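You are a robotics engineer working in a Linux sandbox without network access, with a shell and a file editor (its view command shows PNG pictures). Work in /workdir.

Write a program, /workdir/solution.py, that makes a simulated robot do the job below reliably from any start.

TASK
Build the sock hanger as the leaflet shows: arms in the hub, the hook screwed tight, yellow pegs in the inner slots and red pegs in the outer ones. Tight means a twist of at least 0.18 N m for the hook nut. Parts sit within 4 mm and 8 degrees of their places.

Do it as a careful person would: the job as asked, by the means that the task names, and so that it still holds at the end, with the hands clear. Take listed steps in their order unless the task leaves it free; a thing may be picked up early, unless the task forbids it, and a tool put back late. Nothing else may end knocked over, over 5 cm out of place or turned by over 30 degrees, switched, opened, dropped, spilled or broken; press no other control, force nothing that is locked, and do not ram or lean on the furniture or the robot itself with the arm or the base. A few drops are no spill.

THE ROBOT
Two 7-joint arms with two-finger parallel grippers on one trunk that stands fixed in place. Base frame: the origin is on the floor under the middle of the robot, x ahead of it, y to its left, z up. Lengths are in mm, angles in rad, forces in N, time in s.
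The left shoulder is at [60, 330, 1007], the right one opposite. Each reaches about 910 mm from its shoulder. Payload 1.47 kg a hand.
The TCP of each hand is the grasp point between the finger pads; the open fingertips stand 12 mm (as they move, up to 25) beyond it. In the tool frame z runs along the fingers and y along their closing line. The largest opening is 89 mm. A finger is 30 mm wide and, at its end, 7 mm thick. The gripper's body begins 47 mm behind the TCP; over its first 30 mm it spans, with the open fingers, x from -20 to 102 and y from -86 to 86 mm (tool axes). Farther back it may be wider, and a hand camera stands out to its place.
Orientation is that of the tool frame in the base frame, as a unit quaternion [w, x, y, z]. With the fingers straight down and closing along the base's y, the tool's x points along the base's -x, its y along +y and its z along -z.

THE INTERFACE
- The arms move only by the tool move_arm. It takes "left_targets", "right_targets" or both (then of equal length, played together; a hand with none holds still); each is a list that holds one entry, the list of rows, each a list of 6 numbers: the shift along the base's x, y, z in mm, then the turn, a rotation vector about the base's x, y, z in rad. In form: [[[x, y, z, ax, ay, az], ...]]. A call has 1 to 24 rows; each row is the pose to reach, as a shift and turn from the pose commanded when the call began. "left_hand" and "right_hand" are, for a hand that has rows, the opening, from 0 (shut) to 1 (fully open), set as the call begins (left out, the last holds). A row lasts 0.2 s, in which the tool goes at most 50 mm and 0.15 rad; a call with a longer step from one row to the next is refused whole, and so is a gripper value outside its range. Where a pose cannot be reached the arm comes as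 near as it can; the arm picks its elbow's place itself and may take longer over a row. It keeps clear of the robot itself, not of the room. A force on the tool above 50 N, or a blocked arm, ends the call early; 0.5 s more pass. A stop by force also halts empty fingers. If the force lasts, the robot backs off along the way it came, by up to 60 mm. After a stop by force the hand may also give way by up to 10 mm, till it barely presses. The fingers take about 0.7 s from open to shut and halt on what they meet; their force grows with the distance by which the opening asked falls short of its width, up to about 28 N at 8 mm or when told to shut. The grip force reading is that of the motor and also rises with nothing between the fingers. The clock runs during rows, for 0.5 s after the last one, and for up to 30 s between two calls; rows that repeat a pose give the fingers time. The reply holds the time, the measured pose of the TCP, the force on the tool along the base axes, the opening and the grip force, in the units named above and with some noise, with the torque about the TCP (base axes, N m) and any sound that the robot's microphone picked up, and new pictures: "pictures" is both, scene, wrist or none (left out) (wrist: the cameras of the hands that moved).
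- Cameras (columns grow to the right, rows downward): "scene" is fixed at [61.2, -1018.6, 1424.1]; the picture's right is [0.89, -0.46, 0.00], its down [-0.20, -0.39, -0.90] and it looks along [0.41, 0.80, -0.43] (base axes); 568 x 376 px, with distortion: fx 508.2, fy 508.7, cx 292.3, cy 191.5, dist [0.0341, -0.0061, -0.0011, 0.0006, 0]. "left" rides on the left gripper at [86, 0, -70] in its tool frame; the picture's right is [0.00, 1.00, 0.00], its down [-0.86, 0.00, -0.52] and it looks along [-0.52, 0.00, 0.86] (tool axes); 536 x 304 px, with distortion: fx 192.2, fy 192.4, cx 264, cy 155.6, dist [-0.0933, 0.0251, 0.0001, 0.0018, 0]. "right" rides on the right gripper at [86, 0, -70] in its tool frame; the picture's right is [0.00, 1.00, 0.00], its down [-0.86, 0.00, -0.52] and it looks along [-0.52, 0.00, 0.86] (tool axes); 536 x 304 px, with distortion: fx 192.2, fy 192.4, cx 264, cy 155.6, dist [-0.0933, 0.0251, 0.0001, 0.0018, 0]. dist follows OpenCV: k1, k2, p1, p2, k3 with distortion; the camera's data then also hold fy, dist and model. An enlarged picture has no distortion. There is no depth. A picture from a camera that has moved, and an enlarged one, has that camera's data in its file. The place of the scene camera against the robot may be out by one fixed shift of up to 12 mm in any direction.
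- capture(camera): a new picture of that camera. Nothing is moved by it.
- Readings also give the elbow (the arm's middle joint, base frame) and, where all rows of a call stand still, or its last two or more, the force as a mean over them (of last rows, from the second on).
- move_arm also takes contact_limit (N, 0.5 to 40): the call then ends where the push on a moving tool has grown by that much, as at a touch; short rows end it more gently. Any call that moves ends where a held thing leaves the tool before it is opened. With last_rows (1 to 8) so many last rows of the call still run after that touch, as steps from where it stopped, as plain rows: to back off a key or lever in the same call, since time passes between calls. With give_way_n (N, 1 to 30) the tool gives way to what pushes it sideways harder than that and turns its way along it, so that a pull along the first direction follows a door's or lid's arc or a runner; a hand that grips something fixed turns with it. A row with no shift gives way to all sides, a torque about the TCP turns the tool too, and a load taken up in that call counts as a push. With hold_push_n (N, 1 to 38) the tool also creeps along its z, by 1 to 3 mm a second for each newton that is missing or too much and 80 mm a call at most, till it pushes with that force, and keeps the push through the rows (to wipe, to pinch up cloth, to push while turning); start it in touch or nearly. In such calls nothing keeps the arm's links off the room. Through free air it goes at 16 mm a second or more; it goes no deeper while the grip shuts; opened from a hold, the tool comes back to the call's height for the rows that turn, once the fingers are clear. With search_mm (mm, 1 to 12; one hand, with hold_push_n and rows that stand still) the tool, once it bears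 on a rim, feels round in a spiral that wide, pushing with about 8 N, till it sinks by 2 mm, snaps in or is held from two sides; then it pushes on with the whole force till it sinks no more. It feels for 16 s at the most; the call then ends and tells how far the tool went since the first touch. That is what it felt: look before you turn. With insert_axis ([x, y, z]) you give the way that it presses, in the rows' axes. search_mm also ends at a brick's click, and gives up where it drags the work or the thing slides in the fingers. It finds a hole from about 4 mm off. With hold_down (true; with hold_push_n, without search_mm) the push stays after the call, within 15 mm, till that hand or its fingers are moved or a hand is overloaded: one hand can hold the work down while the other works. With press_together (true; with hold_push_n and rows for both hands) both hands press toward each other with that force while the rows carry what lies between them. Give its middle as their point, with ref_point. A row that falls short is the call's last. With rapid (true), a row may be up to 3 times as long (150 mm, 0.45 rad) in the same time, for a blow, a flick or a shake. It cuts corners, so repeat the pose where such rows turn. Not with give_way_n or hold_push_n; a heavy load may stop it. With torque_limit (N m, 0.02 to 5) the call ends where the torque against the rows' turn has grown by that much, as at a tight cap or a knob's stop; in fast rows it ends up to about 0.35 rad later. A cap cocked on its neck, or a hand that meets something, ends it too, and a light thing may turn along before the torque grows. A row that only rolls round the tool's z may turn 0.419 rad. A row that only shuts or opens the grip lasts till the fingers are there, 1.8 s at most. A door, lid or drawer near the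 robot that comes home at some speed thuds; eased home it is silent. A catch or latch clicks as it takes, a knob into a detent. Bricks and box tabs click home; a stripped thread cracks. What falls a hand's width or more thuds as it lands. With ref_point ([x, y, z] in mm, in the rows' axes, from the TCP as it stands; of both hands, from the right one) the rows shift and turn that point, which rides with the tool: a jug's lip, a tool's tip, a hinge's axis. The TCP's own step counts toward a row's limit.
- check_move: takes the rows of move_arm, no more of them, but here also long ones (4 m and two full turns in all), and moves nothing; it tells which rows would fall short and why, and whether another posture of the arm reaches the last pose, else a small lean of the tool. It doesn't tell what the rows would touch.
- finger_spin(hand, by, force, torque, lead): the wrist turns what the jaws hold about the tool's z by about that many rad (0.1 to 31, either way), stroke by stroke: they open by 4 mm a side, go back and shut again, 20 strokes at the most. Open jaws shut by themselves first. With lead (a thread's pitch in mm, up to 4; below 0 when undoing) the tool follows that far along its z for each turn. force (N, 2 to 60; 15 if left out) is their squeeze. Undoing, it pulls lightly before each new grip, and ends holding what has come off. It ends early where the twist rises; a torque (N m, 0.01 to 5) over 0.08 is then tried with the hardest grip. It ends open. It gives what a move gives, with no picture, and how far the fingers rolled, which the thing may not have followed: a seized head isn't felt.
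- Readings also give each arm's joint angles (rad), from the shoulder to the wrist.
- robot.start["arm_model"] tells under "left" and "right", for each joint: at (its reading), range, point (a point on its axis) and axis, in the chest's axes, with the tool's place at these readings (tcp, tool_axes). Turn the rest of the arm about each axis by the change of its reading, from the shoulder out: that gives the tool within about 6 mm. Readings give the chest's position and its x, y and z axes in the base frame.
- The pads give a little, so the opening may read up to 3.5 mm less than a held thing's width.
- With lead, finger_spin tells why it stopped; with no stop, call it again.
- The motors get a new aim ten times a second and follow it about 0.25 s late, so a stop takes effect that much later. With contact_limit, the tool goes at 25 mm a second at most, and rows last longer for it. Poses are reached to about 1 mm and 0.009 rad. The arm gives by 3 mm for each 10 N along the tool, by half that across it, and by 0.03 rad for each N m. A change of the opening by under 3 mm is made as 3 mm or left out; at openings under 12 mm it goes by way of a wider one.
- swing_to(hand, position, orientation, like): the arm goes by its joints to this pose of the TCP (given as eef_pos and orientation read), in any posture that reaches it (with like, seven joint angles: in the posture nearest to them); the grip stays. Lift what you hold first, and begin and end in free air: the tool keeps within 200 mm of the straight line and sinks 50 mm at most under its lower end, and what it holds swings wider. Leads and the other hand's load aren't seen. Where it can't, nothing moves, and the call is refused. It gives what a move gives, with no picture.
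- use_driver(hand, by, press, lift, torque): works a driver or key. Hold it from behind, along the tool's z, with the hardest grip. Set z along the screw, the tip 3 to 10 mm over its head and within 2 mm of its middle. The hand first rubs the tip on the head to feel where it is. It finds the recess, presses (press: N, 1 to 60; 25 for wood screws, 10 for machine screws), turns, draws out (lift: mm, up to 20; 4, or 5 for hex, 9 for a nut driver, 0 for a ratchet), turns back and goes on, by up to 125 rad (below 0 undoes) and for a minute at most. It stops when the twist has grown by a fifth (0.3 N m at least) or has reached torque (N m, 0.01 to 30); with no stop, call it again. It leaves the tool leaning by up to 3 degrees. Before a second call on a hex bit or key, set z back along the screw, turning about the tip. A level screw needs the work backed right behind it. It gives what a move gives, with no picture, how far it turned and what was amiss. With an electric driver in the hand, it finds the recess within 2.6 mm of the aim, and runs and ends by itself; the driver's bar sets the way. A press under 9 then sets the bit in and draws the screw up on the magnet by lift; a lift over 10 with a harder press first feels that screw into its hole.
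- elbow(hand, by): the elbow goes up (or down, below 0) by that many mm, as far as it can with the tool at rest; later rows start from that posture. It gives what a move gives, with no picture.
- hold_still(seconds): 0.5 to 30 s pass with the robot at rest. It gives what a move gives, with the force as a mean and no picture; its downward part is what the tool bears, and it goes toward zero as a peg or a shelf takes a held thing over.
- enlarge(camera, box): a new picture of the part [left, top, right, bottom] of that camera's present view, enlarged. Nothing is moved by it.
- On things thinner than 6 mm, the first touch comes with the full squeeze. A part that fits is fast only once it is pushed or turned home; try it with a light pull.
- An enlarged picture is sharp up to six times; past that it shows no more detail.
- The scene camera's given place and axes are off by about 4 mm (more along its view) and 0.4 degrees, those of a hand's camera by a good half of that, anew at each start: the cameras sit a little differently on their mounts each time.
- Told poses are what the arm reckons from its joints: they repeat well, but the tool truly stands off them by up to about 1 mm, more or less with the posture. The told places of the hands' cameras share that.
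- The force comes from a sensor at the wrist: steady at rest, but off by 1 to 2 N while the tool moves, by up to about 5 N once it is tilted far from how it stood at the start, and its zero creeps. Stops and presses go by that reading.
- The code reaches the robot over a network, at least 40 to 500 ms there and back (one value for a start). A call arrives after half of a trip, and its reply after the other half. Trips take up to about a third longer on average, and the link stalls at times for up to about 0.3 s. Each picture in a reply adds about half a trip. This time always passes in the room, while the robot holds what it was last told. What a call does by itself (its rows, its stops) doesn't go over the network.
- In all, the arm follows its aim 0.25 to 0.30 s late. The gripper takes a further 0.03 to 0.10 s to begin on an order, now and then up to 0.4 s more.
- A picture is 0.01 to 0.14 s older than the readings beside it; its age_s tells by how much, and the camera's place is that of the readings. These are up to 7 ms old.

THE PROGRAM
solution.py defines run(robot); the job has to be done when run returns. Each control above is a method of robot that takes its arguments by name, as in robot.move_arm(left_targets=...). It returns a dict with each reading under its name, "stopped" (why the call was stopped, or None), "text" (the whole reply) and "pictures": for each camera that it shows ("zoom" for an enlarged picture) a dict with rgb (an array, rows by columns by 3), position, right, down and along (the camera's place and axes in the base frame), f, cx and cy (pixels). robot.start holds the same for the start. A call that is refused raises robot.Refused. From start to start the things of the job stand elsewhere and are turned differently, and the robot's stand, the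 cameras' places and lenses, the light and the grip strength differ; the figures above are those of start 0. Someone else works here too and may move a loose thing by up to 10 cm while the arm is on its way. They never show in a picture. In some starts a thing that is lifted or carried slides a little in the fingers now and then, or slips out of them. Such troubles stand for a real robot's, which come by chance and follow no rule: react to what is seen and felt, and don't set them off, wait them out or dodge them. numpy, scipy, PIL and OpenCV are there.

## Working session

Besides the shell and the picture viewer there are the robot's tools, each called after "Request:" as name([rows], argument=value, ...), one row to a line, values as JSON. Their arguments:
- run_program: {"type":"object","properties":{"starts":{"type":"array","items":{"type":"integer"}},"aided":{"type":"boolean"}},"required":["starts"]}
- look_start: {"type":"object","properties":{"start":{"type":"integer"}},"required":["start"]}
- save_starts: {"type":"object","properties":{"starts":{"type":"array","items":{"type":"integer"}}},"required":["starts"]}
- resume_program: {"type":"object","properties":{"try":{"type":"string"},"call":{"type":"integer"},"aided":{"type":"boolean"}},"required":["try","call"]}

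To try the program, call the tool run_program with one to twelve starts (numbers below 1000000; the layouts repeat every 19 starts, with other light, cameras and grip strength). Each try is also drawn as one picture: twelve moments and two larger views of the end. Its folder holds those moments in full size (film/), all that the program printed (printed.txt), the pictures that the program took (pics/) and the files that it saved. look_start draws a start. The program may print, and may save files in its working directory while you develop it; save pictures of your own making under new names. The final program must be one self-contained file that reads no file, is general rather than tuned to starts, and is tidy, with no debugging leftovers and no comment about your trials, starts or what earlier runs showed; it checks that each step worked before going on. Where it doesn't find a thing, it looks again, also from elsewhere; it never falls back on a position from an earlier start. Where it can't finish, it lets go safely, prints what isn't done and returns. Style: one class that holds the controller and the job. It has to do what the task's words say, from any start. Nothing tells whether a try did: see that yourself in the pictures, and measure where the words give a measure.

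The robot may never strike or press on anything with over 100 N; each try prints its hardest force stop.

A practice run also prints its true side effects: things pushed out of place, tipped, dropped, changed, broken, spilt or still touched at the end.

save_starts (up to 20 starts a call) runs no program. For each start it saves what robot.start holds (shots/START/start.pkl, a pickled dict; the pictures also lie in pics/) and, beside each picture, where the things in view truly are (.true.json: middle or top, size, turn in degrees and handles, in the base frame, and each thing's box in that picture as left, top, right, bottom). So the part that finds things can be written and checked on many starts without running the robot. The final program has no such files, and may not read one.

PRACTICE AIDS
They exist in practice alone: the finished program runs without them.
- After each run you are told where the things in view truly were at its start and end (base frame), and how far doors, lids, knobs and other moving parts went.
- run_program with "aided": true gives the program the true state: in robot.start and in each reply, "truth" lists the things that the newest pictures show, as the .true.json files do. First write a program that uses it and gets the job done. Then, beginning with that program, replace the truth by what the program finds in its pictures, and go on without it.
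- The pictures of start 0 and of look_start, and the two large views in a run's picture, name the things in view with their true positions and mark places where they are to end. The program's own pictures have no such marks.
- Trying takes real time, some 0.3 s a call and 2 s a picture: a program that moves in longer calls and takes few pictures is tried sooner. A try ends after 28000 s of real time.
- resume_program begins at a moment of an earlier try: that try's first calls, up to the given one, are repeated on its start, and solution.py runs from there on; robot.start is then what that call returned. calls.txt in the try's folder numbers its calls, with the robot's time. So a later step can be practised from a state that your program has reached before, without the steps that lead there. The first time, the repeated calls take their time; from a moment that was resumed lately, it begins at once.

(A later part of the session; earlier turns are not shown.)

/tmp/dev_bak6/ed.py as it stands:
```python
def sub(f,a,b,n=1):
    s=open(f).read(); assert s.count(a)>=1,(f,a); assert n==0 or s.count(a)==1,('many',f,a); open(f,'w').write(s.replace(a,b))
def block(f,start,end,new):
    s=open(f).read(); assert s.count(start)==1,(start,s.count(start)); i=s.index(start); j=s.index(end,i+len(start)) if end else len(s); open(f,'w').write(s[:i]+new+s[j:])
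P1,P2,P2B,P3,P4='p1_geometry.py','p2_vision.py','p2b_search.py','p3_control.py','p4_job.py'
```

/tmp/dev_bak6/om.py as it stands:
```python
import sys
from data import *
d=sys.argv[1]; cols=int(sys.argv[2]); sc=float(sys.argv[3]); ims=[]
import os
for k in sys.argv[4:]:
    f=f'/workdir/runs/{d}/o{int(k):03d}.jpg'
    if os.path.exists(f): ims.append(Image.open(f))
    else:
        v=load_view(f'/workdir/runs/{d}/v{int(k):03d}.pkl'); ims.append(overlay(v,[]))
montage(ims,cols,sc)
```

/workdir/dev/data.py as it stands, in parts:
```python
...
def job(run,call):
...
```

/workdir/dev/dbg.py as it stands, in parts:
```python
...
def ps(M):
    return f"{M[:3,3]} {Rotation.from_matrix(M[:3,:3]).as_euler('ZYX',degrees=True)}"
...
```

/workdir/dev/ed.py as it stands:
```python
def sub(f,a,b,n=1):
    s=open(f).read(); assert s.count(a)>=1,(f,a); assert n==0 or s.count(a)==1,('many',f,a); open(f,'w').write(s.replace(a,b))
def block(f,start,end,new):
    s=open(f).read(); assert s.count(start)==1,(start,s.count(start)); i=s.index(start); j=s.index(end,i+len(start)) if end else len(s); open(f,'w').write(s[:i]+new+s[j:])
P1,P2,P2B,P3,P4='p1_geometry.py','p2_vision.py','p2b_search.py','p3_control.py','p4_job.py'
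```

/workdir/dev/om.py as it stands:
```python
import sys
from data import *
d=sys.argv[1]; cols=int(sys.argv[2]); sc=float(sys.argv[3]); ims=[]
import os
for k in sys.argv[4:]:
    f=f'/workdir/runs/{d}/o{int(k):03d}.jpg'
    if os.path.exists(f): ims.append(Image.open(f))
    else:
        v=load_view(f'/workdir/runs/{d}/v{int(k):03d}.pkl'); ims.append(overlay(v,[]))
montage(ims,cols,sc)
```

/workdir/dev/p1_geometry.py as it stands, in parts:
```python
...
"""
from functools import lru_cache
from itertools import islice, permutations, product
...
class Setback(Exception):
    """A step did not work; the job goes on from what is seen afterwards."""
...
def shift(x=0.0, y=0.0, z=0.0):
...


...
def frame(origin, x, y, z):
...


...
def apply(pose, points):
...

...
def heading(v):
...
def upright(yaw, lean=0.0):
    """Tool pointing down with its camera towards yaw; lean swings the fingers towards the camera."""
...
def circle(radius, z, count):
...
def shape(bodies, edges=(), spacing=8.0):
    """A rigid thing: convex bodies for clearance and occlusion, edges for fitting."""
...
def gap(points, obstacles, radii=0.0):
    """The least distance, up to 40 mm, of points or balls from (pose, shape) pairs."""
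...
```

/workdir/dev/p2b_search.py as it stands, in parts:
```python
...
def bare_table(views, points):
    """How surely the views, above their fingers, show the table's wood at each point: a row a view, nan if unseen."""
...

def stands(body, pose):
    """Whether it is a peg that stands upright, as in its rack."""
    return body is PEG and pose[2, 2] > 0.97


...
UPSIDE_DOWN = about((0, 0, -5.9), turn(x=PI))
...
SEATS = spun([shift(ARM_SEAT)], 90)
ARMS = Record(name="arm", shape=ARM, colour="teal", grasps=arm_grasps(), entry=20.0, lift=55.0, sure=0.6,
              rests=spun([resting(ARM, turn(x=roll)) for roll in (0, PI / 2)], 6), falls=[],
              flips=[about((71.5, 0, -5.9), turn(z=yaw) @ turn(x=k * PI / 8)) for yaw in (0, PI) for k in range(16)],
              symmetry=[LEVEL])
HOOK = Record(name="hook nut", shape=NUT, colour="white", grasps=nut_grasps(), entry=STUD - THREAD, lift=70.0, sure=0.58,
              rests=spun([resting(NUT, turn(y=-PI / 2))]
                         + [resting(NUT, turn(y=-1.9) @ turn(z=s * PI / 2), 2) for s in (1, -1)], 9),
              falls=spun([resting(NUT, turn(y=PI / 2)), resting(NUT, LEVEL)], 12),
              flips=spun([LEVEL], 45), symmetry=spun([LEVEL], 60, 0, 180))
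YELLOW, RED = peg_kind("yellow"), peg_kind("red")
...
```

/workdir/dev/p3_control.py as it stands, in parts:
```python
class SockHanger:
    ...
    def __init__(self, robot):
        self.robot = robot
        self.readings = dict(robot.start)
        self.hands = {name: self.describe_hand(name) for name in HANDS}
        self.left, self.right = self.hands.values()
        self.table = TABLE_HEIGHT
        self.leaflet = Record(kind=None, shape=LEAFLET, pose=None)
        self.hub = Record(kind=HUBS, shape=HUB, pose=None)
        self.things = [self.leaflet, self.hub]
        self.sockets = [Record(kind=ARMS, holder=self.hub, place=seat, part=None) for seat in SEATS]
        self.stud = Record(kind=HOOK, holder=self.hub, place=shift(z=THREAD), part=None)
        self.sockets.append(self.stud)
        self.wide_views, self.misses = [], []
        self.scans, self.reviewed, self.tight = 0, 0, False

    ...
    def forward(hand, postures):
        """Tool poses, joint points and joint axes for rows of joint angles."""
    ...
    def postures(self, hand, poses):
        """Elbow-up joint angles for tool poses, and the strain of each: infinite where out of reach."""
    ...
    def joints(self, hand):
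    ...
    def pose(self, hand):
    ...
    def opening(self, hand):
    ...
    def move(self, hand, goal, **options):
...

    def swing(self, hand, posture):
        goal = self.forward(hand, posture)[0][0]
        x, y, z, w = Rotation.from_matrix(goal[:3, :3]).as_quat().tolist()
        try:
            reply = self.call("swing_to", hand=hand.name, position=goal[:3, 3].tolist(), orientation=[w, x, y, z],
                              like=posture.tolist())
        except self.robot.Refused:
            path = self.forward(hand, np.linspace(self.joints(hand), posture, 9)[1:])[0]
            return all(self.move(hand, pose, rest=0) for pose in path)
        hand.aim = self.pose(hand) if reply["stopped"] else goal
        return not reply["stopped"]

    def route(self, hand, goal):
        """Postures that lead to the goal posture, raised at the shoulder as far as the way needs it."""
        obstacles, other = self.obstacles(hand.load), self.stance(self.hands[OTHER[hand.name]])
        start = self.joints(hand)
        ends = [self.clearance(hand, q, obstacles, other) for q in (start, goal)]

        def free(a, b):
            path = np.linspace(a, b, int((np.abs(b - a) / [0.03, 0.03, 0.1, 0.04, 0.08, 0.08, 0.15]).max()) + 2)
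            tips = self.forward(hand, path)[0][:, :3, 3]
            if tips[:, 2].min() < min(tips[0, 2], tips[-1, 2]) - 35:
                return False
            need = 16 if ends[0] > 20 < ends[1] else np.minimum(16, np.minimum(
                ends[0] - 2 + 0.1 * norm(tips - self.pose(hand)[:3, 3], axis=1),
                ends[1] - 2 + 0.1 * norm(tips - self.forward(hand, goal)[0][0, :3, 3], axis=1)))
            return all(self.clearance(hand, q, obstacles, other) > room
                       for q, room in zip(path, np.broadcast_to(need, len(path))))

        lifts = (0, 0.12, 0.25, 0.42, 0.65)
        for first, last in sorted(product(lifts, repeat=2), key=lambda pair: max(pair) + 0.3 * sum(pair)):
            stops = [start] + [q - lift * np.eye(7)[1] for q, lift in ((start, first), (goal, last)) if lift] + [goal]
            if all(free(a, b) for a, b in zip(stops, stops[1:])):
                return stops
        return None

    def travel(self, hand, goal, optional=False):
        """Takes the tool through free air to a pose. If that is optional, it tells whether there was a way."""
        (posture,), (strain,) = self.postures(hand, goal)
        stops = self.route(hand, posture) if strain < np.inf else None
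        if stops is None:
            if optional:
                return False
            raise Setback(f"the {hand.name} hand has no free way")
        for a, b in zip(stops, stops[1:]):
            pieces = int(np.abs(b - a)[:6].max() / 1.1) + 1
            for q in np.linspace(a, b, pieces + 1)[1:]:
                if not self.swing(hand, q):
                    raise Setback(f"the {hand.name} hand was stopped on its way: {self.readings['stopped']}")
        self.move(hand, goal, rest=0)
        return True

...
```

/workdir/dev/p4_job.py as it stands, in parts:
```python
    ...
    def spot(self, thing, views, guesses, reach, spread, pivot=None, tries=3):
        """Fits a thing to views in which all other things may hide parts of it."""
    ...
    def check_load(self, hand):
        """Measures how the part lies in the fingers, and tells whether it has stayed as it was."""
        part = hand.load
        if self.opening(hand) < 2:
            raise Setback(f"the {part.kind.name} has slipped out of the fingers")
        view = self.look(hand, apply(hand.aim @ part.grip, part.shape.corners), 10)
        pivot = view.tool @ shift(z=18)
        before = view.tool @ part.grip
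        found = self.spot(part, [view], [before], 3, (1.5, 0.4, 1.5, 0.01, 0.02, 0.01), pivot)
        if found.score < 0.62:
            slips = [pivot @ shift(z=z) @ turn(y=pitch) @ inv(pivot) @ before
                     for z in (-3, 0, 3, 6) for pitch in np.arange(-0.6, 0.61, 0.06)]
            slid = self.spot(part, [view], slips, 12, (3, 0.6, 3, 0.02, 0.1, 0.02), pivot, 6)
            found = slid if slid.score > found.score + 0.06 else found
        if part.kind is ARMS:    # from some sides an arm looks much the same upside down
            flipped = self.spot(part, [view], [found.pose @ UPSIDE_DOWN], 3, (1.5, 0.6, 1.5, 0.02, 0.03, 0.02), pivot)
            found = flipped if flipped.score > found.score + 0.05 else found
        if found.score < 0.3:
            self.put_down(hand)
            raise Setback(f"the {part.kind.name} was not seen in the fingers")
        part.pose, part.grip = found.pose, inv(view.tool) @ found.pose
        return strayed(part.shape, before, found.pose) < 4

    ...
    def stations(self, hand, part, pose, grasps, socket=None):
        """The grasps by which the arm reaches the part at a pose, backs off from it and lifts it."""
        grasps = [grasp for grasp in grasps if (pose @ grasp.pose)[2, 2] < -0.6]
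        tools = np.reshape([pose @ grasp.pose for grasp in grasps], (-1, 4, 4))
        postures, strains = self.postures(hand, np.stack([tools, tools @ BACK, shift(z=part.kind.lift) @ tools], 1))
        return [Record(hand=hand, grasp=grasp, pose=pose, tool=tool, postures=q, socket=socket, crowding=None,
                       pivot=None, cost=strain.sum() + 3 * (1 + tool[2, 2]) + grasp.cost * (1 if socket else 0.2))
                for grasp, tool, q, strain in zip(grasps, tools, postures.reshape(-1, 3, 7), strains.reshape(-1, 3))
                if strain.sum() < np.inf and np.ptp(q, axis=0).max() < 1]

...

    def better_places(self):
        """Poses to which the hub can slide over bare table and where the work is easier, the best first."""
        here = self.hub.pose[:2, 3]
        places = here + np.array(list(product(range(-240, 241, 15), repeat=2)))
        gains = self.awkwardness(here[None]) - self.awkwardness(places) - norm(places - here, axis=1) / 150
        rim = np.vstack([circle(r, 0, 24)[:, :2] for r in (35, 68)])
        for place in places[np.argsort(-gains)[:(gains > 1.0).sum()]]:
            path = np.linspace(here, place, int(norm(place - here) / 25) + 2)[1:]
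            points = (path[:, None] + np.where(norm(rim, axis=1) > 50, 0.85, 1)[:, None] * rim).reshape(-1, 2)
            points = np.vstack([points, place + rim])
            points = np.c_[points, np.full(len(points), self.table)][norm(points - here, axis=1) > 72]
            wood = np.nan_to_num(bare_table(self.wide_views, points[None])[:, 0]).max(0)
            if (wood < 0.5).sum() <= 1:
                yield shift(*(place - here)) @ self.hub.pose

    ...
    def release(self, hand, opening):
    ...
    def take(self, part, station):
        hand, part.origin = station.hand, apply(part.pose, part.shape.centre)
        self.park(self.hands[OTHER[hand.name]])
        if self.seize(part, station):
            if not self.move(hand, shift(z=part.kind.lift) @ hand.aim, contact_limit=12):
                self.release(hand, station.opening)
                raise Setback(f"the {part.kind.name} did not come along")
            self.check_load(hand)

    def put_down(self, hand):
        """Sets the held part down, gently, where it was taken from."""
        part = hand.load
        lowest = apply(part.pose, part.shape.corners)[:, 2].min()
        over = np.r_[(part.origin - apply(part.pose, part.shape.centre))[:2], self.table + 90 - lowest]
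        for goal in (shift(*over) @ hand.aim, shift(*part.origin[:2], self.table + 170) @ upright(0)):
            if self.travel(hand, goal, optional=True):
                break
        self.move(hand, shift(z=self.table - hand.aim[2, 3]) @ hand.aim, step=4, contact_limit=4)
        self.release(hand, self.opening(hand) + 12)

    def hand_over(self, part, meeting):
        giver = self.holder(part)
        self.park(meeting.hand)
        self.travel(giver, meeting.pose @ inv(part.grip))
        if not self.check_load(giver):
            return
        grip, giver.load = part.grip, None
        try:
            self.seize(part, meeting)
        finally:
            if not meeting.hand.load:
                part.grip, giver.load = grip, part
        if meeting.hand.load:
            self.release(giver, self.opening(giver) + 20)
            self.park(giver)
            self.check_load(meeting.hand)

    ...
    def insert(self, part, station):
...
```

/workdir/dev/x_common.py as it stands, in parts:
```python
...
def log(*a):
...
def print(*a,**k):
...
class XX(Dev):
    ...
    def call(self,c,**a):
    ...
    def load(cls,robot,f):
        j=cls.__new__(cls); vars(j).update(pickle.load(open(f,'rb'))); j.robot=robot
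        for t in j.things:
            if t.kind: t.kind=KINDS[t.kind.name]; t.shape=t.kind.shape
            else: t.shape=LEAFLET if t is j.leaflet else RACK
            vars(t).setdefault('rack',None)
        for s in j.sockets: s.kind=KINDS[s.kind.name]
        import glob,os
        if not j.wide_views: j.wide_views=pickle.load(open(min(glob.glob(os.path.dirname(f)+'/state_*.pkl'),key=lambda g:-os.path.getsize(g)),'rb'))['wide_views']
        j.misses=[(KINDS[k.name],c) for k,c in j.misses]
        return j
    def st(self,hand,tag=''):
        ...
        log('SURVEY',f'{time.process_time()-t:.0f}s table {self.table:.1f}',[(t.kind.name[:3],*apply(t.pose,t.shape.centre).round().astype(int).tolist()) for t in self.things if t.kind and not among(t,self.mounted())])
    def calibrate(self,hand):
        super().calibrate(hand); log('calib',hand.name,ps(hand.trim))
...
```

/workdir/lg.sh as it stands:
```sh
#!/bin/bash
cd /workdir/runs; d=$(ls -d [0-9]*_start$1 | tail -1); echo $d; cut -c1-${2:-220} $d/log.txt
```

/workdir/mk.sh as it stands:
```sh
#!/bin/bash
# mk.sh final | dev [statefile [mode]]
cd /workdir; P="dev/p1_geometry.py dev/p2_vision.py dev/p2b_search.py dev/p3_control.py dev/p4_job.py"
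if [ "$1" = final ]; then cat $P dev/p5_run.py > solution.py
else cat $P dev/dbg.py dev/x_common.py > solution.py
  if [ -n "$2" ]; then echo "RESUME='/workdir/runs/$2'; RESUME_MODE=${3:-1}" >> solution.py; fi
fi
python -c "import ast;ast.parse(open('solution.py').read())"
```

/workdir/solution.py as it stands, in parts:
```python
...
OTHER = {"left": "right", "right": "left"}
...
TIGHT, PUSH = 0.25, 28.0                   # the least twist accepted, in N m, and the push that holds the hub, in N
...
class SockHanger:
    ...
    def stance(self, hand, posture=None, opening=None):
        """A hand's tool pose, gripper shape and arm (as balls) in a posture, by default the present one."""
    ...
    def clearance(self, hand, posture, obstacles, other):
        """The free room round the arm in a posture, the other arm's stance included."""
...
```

View /tmp/m1.png

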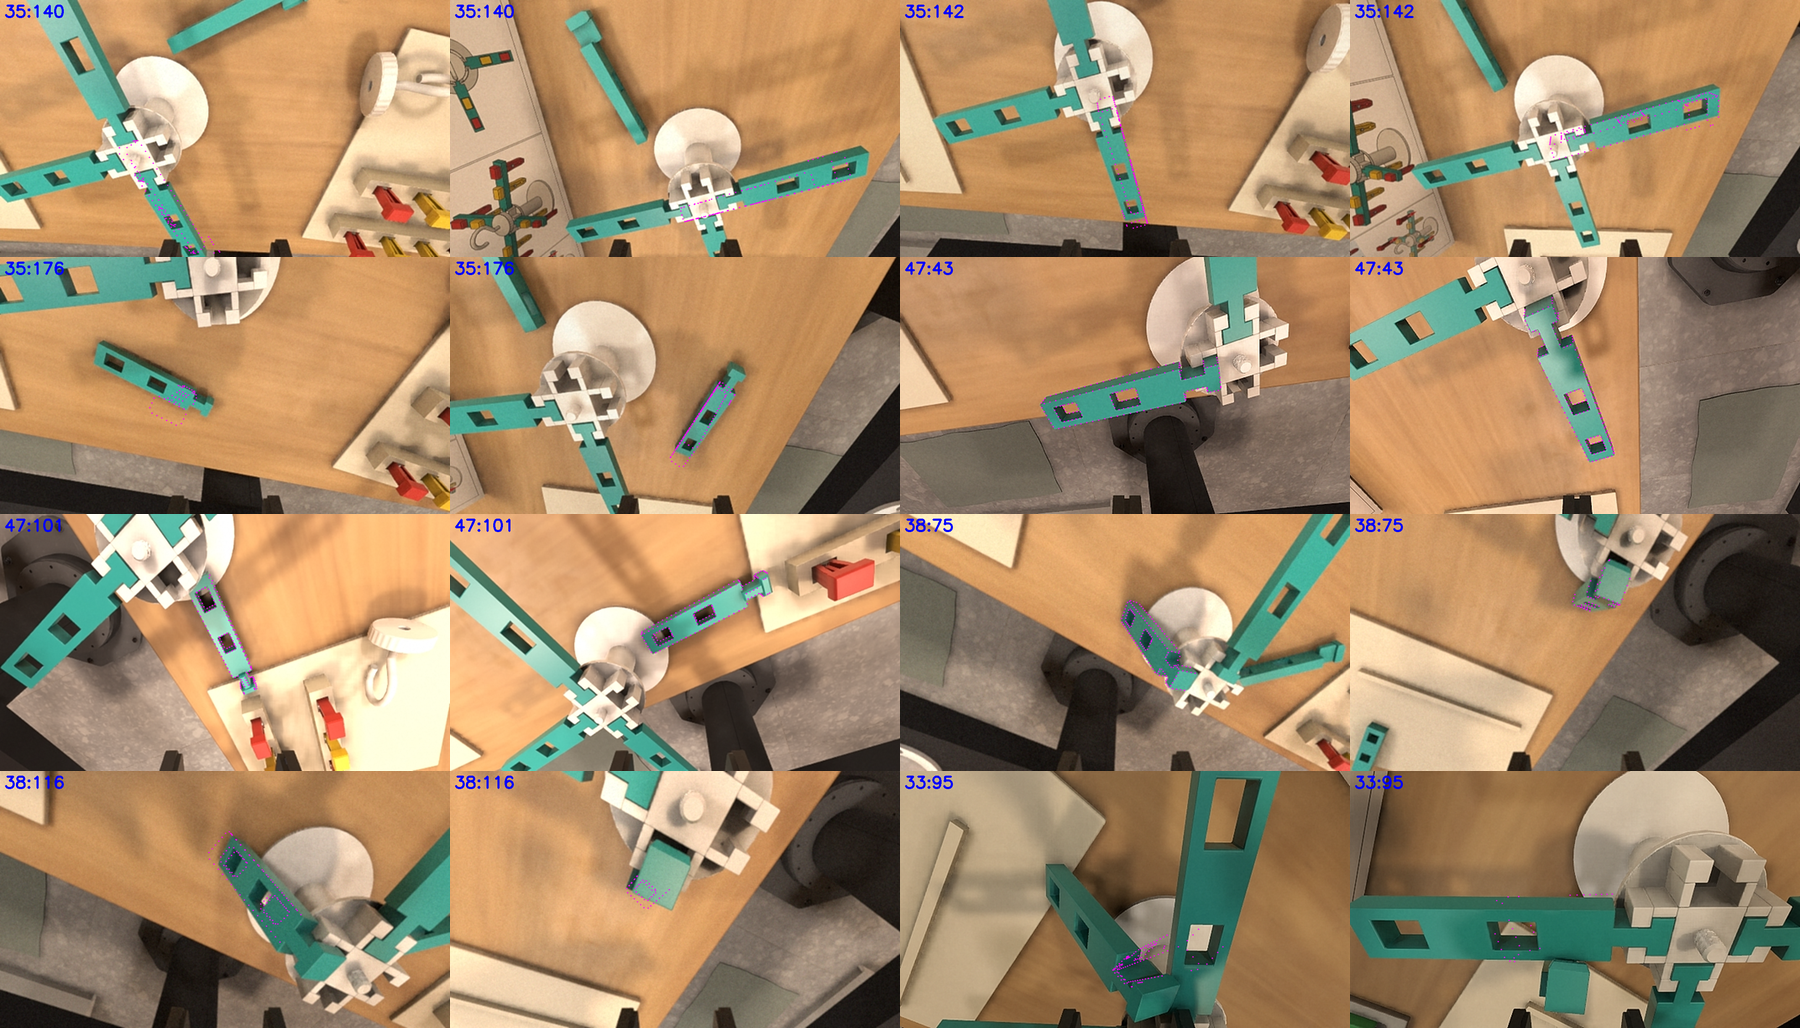

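View /tmp/m2.png

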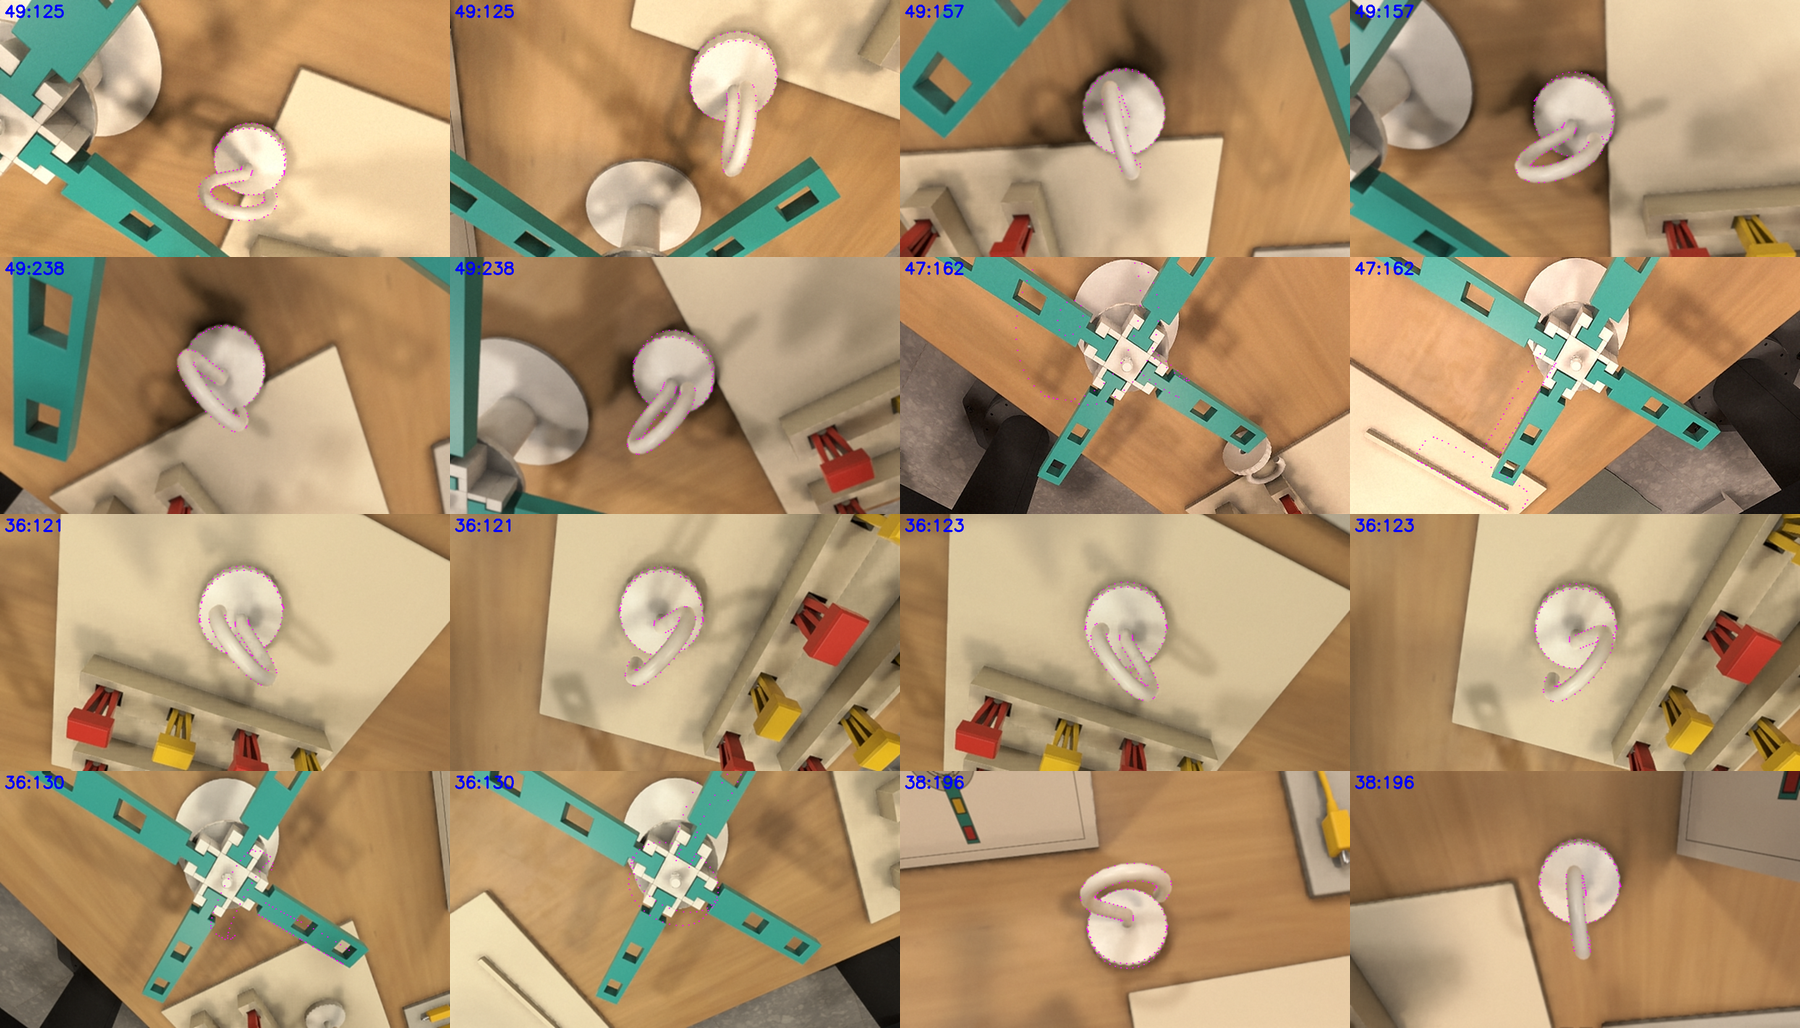

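```bash
cd /workdir; ./lg.sh 35 200 | sed -n '262,420p' | grep -v 'audit\|view_hanger\|sight\|loc inspect' | cut -c1-230 | head -60
```

```text
STEP call 584 t 963.5 mounted 2 hub [527.88 152.21 844.77] [19.54  0.    0.  ]
  plan arm [('right', [107.0, 0.0, -31.0], [-0.4, 0.0, 0.9], 1.2, 0.0), ('left', [52.0, 0.0, 15.0], [0.0, 0.0, -1.0], 0.9, 0.0), ('left', [52.0, 0.0, 15.0], [0.0, 0.0, -1.0], 0.1, 0.0)] 0.8s call 590
    loc seize teal v[178] s=0.16 n=148 d=[6.9 8.6 0.2] [ 0.2 -0.2 -1. ]
PRINT Setback 10: the arm is no longer where it was
STOCK call 605
STEP call 614 t 1019.4 mounted 2 hub [527.94 152.2  844.77] [19.53  0.    0.  ]
  plan arm [('left', [81.0, 21.0, -6.0], [0.0, -1.0, 0.0], 0.0, 0.0), ('right', [38.0, 0.0, 15.0], [0.0, 0.0, -1.0], 0.7, 0.0), ('right', [38.0, 0.0, 15.0], [0.0, 0.0, -1.0], 0.4, 0.0)] 1.1s call 620
    loc seize teal v[183] s=0.84 n=98 d=[-0.3  0.1  0.8] [-0.2 -0.1  0. ]
    loc seize teal v[184] s=0.82 n=63 d=[ 0.3 -0.2 -0.3] [-0.2  0.2 -0.1]
    loc check_load teal v[185] s=0.90 n=63 d=[-0.1  0.2 -1. ] [ 0.3  0.2 -0. ]
    loc check_load teal v[185] s=0.67 n=64 d=[-0.1 -0.  -0.2] [-0.1  0.4 -0.1]
PRINT INJECTED DROP arm way [596.75  63.55 899.26] [116.46   0.29  90.63]
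  plan arm [('left', [81.0, 22.0, -6.0], [-0.0, -1.0, 0.0], 0.0, 0.0), ('right', [38.0, 0.0, 15.0], [0.0, 0.0, -1.0], 0.7, 0.0), ('right', [38.0, 0.0, 15.0], [0.0, 0.0, -1.0], 0.4, 0.0)] 0.7s call 635
PRINT Setback 11: the arm has slipped out of the fingers
STOCK call 638
SURVEY 2s table 740.8 [('hub', 528, 152, 799), ('yel', 458, -155, 785), ('yel', 445, -257, 785), ('yel', 378, -196, 785), ('yel', 384, -148, 785), ('red', 451, -208, 785), ('red', 463, -104, 785), ('r
STEP call 683 t 1130.6 mounted 2 hub [528.18 152.   844.77] [19.34  0.    0.  ]
  plan arm [('right', [97.0, 0.0, -31.0], [0.4, 0.0, 0.9], 0.4, 0.0), ('left', [52.0, 0.0, 15.0], [0.0, 0.0, -1.0], 0.7, 0.0), ('left', [52.0, 0.0, 15.0], [0.0, 0.0, -1.0], 0.1, 0.0)] 0.9s call 689
    loc seize teal v[203] s=0.72 n=149 d=[ 1.5 -0.4  0.1] [-0.6  0.1 -0.2]
    loc seize teal v[204] s=0.62 n=103 d=[-0.1 -0.3 -0.1] [-1.   0.2  0.5]
    loc check_load teal v[205] s=0.69 n=103 d=[-0.4 -0.2 -0.9] [0.1 0.2 0.3]
    loc check_load teal v[205] s=0.74 n=101 d=[-0.1  0.1  1.4] [ 0.   1.2 -0. ]
  plan arm [('right', [96.0, -0.0, 22.0], [0.4, 0.0, -0.9], 0.0, 0.0), ('right', [96.0, -0.0, 22.0], [0.4, 0.0, -0.9], 0.3, 0.0)] 0.0s call 703
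    loc check_load teal v[206] s=0.73 n=101 d=[ 0.4  0.1 -0.2] [-0.4 -0.3 -0.3]
    loc check_load teal v[206] s=0.72 n=99 d=[ 0.1 -0.  -0. ] [-0.  -0.3 -0. ]
    loc check_load teal v[207] s=0.73 n=101 d=[-0. -0.  0.] [ 0.  -0.1  0. ]
    loc check_load teal v[207] s=0.72 n=99 d=[ 0.1  0.  -0. ] [ 0.1 -0.3  0. ]
    stop 713 stopped in row 4 (right hand): the force on the tool changed by as much as was asked; the commanded 
  enters False dz 9.9 [ 0.1 -0.3  0. ]
    loc check_load teal v[209] s=0.53 n=101 d=[0.4 0.  0.1] [-0.3 -0.1 -0.3]
    loc check_load teal v[209] s=0.71 n=96 d=[ 0.7 -0.4 -0.6] [-0.  -0.3 -0.4]
    loc check_load teal v[209] s=0.72 n=96 d=[ 0.1  0.  -0. ] [ 0.1 -0.4 -0. ]
  plan arm [('right', [95.0, 0.0, 21.0], [0.5, 0.0, -0.9], 0.0, 0.0), ('right', [95.0, 0.0, 21.0], [0.5, 0.0, -0.9], 0.4, 0.0)] 0.1s call 716
    loc check_load teal v[210] s=0.72 n=96 d=[-0.1  0.1  0.2] [ 0.4 -0.   0. ]
    loc check_load teal v[210] s=0.73 n=96 d=[0.1 0.1 0.1] [ 0.3 -0.5 -0. ]
    loc check_load teal v[211] s=0.74 n=96 d=[ 0.  -0.   0.2] [ 0.1 -0.  -0. ]
    loc check_load teal v[211] s=0.75 n=97 d=[0.1 0.1 0.1] [ 0.3 -0.5  0. ]
PRINT Setback 12: the arm did not go into its place
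STOCK call 723
STEP call 733 t 1202.5 mounted 2 hub [527.99 151.88 844.77] [19.39  0.    0.  ]
  plan arm [('right', [95.0, 0.0, 21.0], [0.5, 0.0, -0.9], 0.0, 0.0), ('right', [95.0, 0.0, 21.0], [0.5, 0.0, -0.9], 0.5, 0.0)] 0.1s call 733
    loc check_load teal v[215] s=0.74 n=96 d=[ 0.1  0.1 -0.2] [-0.  -0.1 -0. ]
    loc check_load teal v[215] s=0.74 n=96 d=[0.1 0.  0.1] [ 0.2 -0.4 -0. ]
    loc check_load teal v[216] s=0.73 n=96 d=[ 0.  -0.1  0.2] [ 0.1 -0.1  0. ]
    loc check_load teal v[216] s=0.73 n=96 d=[0.1 0.  0. ] [ 0.2 -0.4  0. ]
PRINT Setback 13: the arm did not go into its place
STOCK call 743
STEP call 753 t 1232.1 mounted 2 hub [527.99 151.87 844.77] [19.38  0.    0.  ]
    SOUND 758 heard: thud, thud
PRINT Setback 14: the arm has to be taken afresh
STOCK call 759
STEP call 767 t 1266.2 mounted 2 hub [527.98 151.87 844.77] [19.38  0.    0.  ]
  plan arm [('right', [52.0, 0.0, 15.0], [0.0, 0.0, -1.0], 0.1, 0.0), ('right', [52.0, 0.0, 15.0], [0.0, 0.0, -1.0], 0.1, 0.0)] 0.1s call 773
    loc seize teal v[224] s=0.80 n=143 d=[ 1.1 -0.2  0.4] [-0.  -0.2 -0. ]
    loc seize teal v[225] s=0.70 n=127 d=[-0.3  0.2  0.3] [ 0.1  0.8 -0.3]
    loc check_load teal v[226] s=0.76 n=127 d=[ 0.3  0.5 -2. ] [ 0.8 -0.3  0.1]
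    loc check_load teal v[226] s=0.66 n=118 d=[ 0.1  0.5 -0.9] [ 0.2 -0.3 -0. ]
  plan arm [('right', [52.0, 0.0, 16.0], [-0.0, -0.0, -1.0], 0.0, 0.0), ('right', [52.0, 0.0, 16.0], [-0.0, -0.0, -1.0], 0.0, 0.0)] 0.0s call 787
    loc check_load teal v[227] s=0.74 n=127 d=[0.3 0.1 0.4] [ 0.1 -0.1  0. ]
    loc check_load teal v[227] s=0.60 n=120 d=[-0.2 -0.  -0.3] [-0.1  0.2  0. ]
```

```bash
cd /workdir/dev; python om.py 024_start35 3 0.55 201 202 203 204 205 208 211 212 217;  sed -n '752,760p' ../runs/024_start35/calls.txt; ./../lg.sh 35 200 | grep 'v\[20[12]\]\|v\[201\|v\[21[27]\]'
```

```text
752 1232.3 s enlarge
753 1239.1 s move_arm
754 1244.6 s move_arm
755 1250.1 s move_arm
756 1252.3 s move_arm
757 1253.4 s move_arm
758 1256.5 s move_arm
759 1258.6 s swing_to
760 1259.5 s move_arm
    loc inspect teal v[201, 202] s=0.87 n=322 d=[ 1.8  1.2 -5.9] [ 0.8  5.5 -2.1]
    loc inspect teal v[201, 202] s=0.87 n=322 d=[-0. -0. -0.] [-0. -0.  0.]
    loc sight None v[212] s=0.22 n=35 d=[ 5.1 -8.  -0.2] [ 0.   0.  -1.9]
    loc sight None v[217] s=0.23 n=31 d=[  5.1 -11.2  -0. ] [ 0.  -0.  -0.9]
```

View /tmp/m.png

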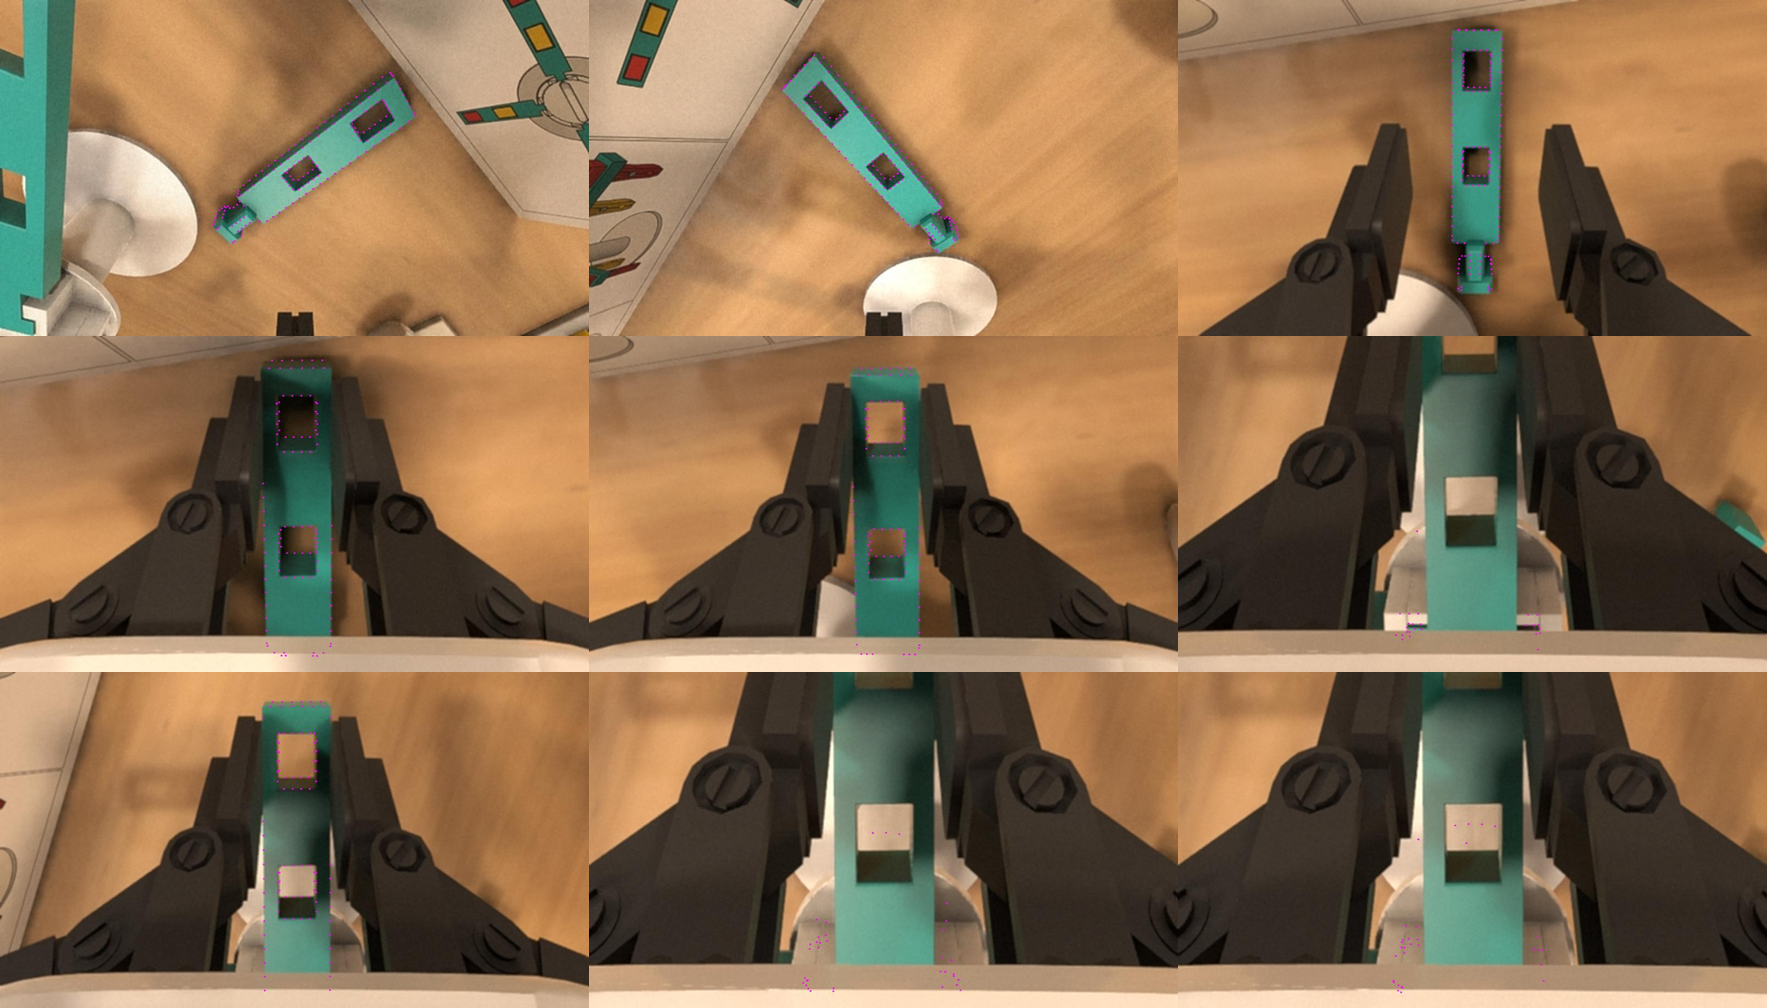

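```bash
cd /workdir/dev; cat > /tmp/e3.py <<'E'
from ed import *
# thresholds
sub(P2B,'lift=55.0, sure=0.6,','lift=55.0, sure=0.67,')
sub(P2B,'lift=70.0, sure=0.58,','lift=70.0, sure=0.48,')
# travel guard and wary mode
block(P3,'    def swing(self','    def route(','''    def swing(self, hand, posture):
        """Goes to a posture by the joints or, once the robot has bumped into something, slowly and feeling its way."""
        goal = self.forward(hand, posture)[0][0]
        x, y, z, w = Rotation.from_matrix(goal[:3, :3]).as_quat().tolist()
        if not self.wary:
            with suppress(self.robot.Refused):
                stopped = self.call("swing_to", hand=hand.name, position=goal[:3, 3].tolist(),
                                    orientation=[w, x, y, z], like=posture.tolist())["stopped"]
                hand.aim, self.wary = self.pose(hand) if stopped else goal, "force" in str(stopped)
                return not stopped
        path = self.forward(hand, np.linspace(self.joints(hand), posture, 9)[1:])[0]
        return all(self.move(hand, pose, rest=0, contact_limit=12) for pose in path)

''')
sub(P1,'from functools import','from contextlib import suppress\nfrom functools import')
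sub(P3,'self.scans, self.reviewed, self.tight = 0, 0, False','self.scans, self.reviewed, self.tight, self.wary = 0, 0, False, False')
sub(P3,'''    def route(self, hand, goal):
        """Postures that lead to the goal posture, raised at the shoulder as far as the way needs it."""''','''    def route(self, hand, goal, margin):
        """Postures that lead to a goal posture with that much room, raised at the shoulder as far as the way needs."""''')
sub(P3,'''for q in (start, goal)]

''','''for q in (start, goal)]
        if ends[1] < margin:
            return None

''')
sub(P3,'self.route(hand, posture) if','self.route(hand, posture, 10 if optional else 0) if')
# check_load
sub(P4,'''            found = slid if slid.score > found.score + 0.06 else found
        if part.kind is ARMS:    # from some sides an arm looks much the same upside down
            flipped = self.spot(part, [view], [found.pose @ UPSIDE_DOWN], 3, (1.5, 0.6, 1.5, 0.02, 0.03, 0.02), pivot)
            found = flipped if flipped.score > found.score + 0.05 else found
''','''            found = slid if slid.score * min(1, 1.4 * slid.count / (found.count + 1)) > found.score + 0.06 else found
        if part.kind is ARMS and shows_origin(hand, inv(part.grip)):    # only its head tells an arm's top side
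            flipped = self.spot(part, [view], [found.pose @ UPSIDE_DOWN], 3, (1.5, 0.6, 1.5, 0.02, 0.03, 0.02), pivot)
            found = flipped if flipped.score > found.score + 0.05 else found
''')
sub(P2B,'def stands(','''def shows_origin(hand, grasp):
    """Whether the hand's camera has the origin of a part in view when the tool is at a pose in the part's frame."""
    _, down, along = inv(grasp @ hand.mount)[:3, 3]
    return down < 0.56 * along


def stands(''')
sub(P4,'''        grasps = [grasp for grasp in grasps if (pose @ grasp.pose)[2, 2] < -0.6]
''','''        grasps = [grasp for grasp in grasps
                  if (pose @ grasp.pose)[2, 2] < -0.6 and (socket is None or shows_origin(hand, grasp.pose))]
''')
# put_down
sub(P4,'''            points = np.vstack([points, place + rim])
            points = np.c_[points, np.full(len(points), self.table)][norm(points - here, axis=1) > 72]
            wood = np.nan_to_num(bare_table(self.wide_views, points[None])[:, 0]).max(0)
            if (wood < 0.5).sum() <= 1:
                yield''','''            points = np.vstack([points, place + rim])
            if self.bare(points[norm(points - here, axis=1) > 72]):
                yield''')
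sub(P4,'''    def better_places(self):''','''    def bare(self, places):
        """Whether the last survey saw the table's wood at these (x, y) places."""
        points = np.c_[places, np.full(len(places), self.table)]
        return (np.nan_to_num(bare_table(self.wide_views, points[None])[:, 0]).max(0) < 0.5).sum() <= 1

    def better_places(self):''')
block(P4,'    def put_down(','    def hand_over(','''    def put_down(self, hand):
        """Sets the held part down, gently, on bare table near the hanger."""
        part, obstacles = hand.load, self.obstacles(hand.load)
        places = self.hub.pose[:2, 3] + np.array(list(product(range(-300, 301, 30), repeat=2)))
        places = places[np.argsort(norm(places - self.hub.pose[:2, 3], axis=1) + norm(places - hand.points[0, :2], axis=1) / 3)]
        for size, place in product((75, 55, 35), places):
            patch = place + np.vstack([circle(size * share, 0, 16)[:, :2] for share in (0.3, 0.7, 1)])
            column = np.vstack([np.c_[patch, np.full(len(patch), self.table + z)] for z in (10, 50, 90)])
            if gap(column, obstacles) < 15 or not self.bare(patch):
                continue
            for yaw in heading(place - hand.points[0, :2]) + np.array([0, 1.5, -1.5]):
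                held = upright(yaw) @ part.grip
                middle, lowest = apply(held, part.shape.centre), apply(held, part.shape.corners)[:, 2].min()
                goal = shift(*(place - middle[:2]), self.table + 70 - lowest) @ upright(yaw)
                if self.travel(hand, goal, optional=True):
                    self.move(hand, shift(z=-76) @ goal, step=4, contact_limit=4)
                    return self.release(hand, self.opening(hand) + 12)
        raise Setback(f"there is no place to put the {part.kind.name} down")

''')
sub(P4,'''        hand, part.origin = station.hand, apply(part.pose, part.shape.centre)
''','''        hand = station.hand
''')
sub('x_common.py','''        j.misses=[''','''        vars(j).setdefault('wary',False)
        j.misses=[''')
sub('data.py','''    return j''','''    vars(j).setdefault('wary',False)
    if not j.wide_views:
        import os
        j.wide_views=pickle.load(open(max(glob.glob(f'/workdir/runs/{run}/state_*.pkl'),key=os.path.getsize),'rb'))['wide_views']
    return j''')
E
PYTHONPATH=. python /tmp/e3.py; cat > /tmp/t10.py <<'E'
import sys,re,os; sys.path.insert(0,'/workdir/dev')
from data import *
j=job('024_start35',753)
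h=[h for h in j.hands.values() if h.load][0]
print(h.name,ps(h.aim),ps(j.hub.pose))
for g in ARMS.grasps:
    if g.pose[2,2]<-.6: print(g.pose[:3,3].round().tolist(),g.pose[:3,2].round(1).tolist(),'cam',g.pose[0,0].round(1),shows_origin(h,g.pose),round(g.cost,1)) if not shows_origin(h,g.pose) else None
print([shows_origin(h,g.pose) for k in (HOOK,YELLOW) for g in k.grasps if g.pose[2,2]<-.6])
def travel(hand,goal,optional=False):
    (q,),(s,)=j.postures(hand,goal); r=s<np.inf and j.route(hand,q,10); print('try',ps(goal),s,bool(r)); return bool(r)
j.travel=travel; j.move=lambda *a,**k:None; j.release=lambda *a:None
t=time.time(); j.put_down(h); print(time.time()-t)
E
python /tmp/t10.py
```

```text
right [ 527.99 -500.   1050.  ] [-34.38   0.   180.  ] [527.99 151.87 844.77] [19.38  0.    0.  ]
[28.0, 0.0, 17.0] [0.6, 0.0, -0.8] cam 0.8 False 4.3
[47.0, 0.0, 18.0] [0.3, 0.0, -0.9] cam 0.9 False 3.3
[42.0, 0.0, 17.0] [0.6, 0.0, -0.8] cam 0.8 False 4.0
[81.0, 0.0, 15.0] [0.0, 0.0, -1.0] cam 1.0 False 3.5
[76.0, 0.0, 18.0] [0.3, 0.0, -0.9] cam 0.9 False 4.2
[71.0, 0.0, 17.0] [0.6, 0.0, -0.8] cam 0.8 False 4.9
[102.0, 0.0, 15.0] [0.0, 0.0, -1.0] cam 1.0 False 4.2
[97.0, 0.0, 18.0] [0.3, 0.0, -0.9] cam 0.9 False 4.9
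[92.0, 0.0, 17.0] [0.6, 0.0, -0.8] cam 0.8 False 5.6
[np.True_, np.True_, np.True_, np.True_, np.True_, np.True_, np.True_, np.True_, np.True_, np.True_, np.True_, np.True_, np.True_, np.True_, np.True_, np.True_, np.True_, np.True_]
try [469.9   63.26 852.49] [ 43.75   0.   180.  ] 0.0 False
try [408.94  65.92 852.49] [129.69   0.   180.  ] 0.0 True
0.1115424633026123
```

```bash
cd /workdir; cat > /tmp/t11.py <<'E'
import re,glob,collections
C=collections.Counter()
for f in sorted(glob.glob('/workdir/runs/0[12][0-9]_*/log.txt')):
    if int(f.split('/')[3][:3])<14: continue
    for l in open(f):
        if l.startswith('  plan arm ['):
            p=eval(l[len('  plan arm '):l.rindex(']')+1]); 
            if p[0][3]==0.0 and p[0][1]!=[round(v) for v in p[0][1]]: continue
            e=p[-1]; C[(e[1][0],e[2][0],e[3]>3.2)]+=1
print(sorted(C.items(),key=lambda kv:-kv[1]))
E
python /tmp/t11.py
```

```text
[((52.0, 0.0, False), 231), ((38.0, 0.0, False), 26), ((47.0, 0.3, False), 25), ((51.0, -0.0, False), 22), ((53.0, -0.0, False), 13), ((102.0, 0.0, False), 8), ((107.0, -0.3, True), 7), ((81.0, 0.0, False), 6), ((50.0, 0.1, False), 5), ((112.0, -0.6, True), 5), ((51.0, 0.1, False), 4), ((37.0, 0.0, False), 3), ((48.0, 0.3, False), 2), ((103.0, -0.0, False), 2), ((107.0, -0.4, False), 2), ((95.0, 0.5, False), 2), ((43.0, -0.3, False), 2), ((37.0, 0.1, False), 1), ((50.0, 0.2, False), 1), ((112.0, -0.7, False), 1), ((107.0, -0.3, False), 1), ((45.0, 0.5, False), 1), ((96.0, 0.4, False), 1), ((42.0, -0.3, False), 1)]
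```

```bash
cd /workdir; python - <<'E'
import sys; sys.path.insert(0,'dev')
from ed import sub
sub('dev/x_common.py','''    def calibrate(self,hand):''','''    def route(self,hand,goal,margin):
        c=self.clearance(hand,goal,self.obstacles(hand.load),self.stance(self.hands[OTHER[hand.name]]))
        if margin==0 and c<3: log('  TIGHT GOAL',round(c,1),[f.name for f in traceback.extract_stack()[-4:-2]])
        return super().route(hand,goal,margin)
    def put_down(self,hand):
        part=hand.load; super().put_down(hand); log('PRINT put down',ps(part.pose))
    def calibrate(self,hand):''')
E
./mk.sh dev; echo "INJECT=(0.08,5,1)" >> solution.py; sed -i "s/'PRINT\\\\|TWIST/'PRINT\\\\|TIGHT GOAL\\\\|TWIST/" sm.sh; cat sm.sh
```

```text
#!/bin/bash
# summary of the newest runs of the given starts
for s in "$@"; do echo "== $(/workdir/lg.sh $s | head -1) L$((s%19))"; /workdir/lg.sh $s 130 | grep 'PRINT\|TIGHT GOAL\|TWIST\|enters False\|SOUND\|better place \[\|Traceback' | sed 's/PRINT //' | uniq -w 16 -c | cut -c5- | head -${N:-10}; done
```

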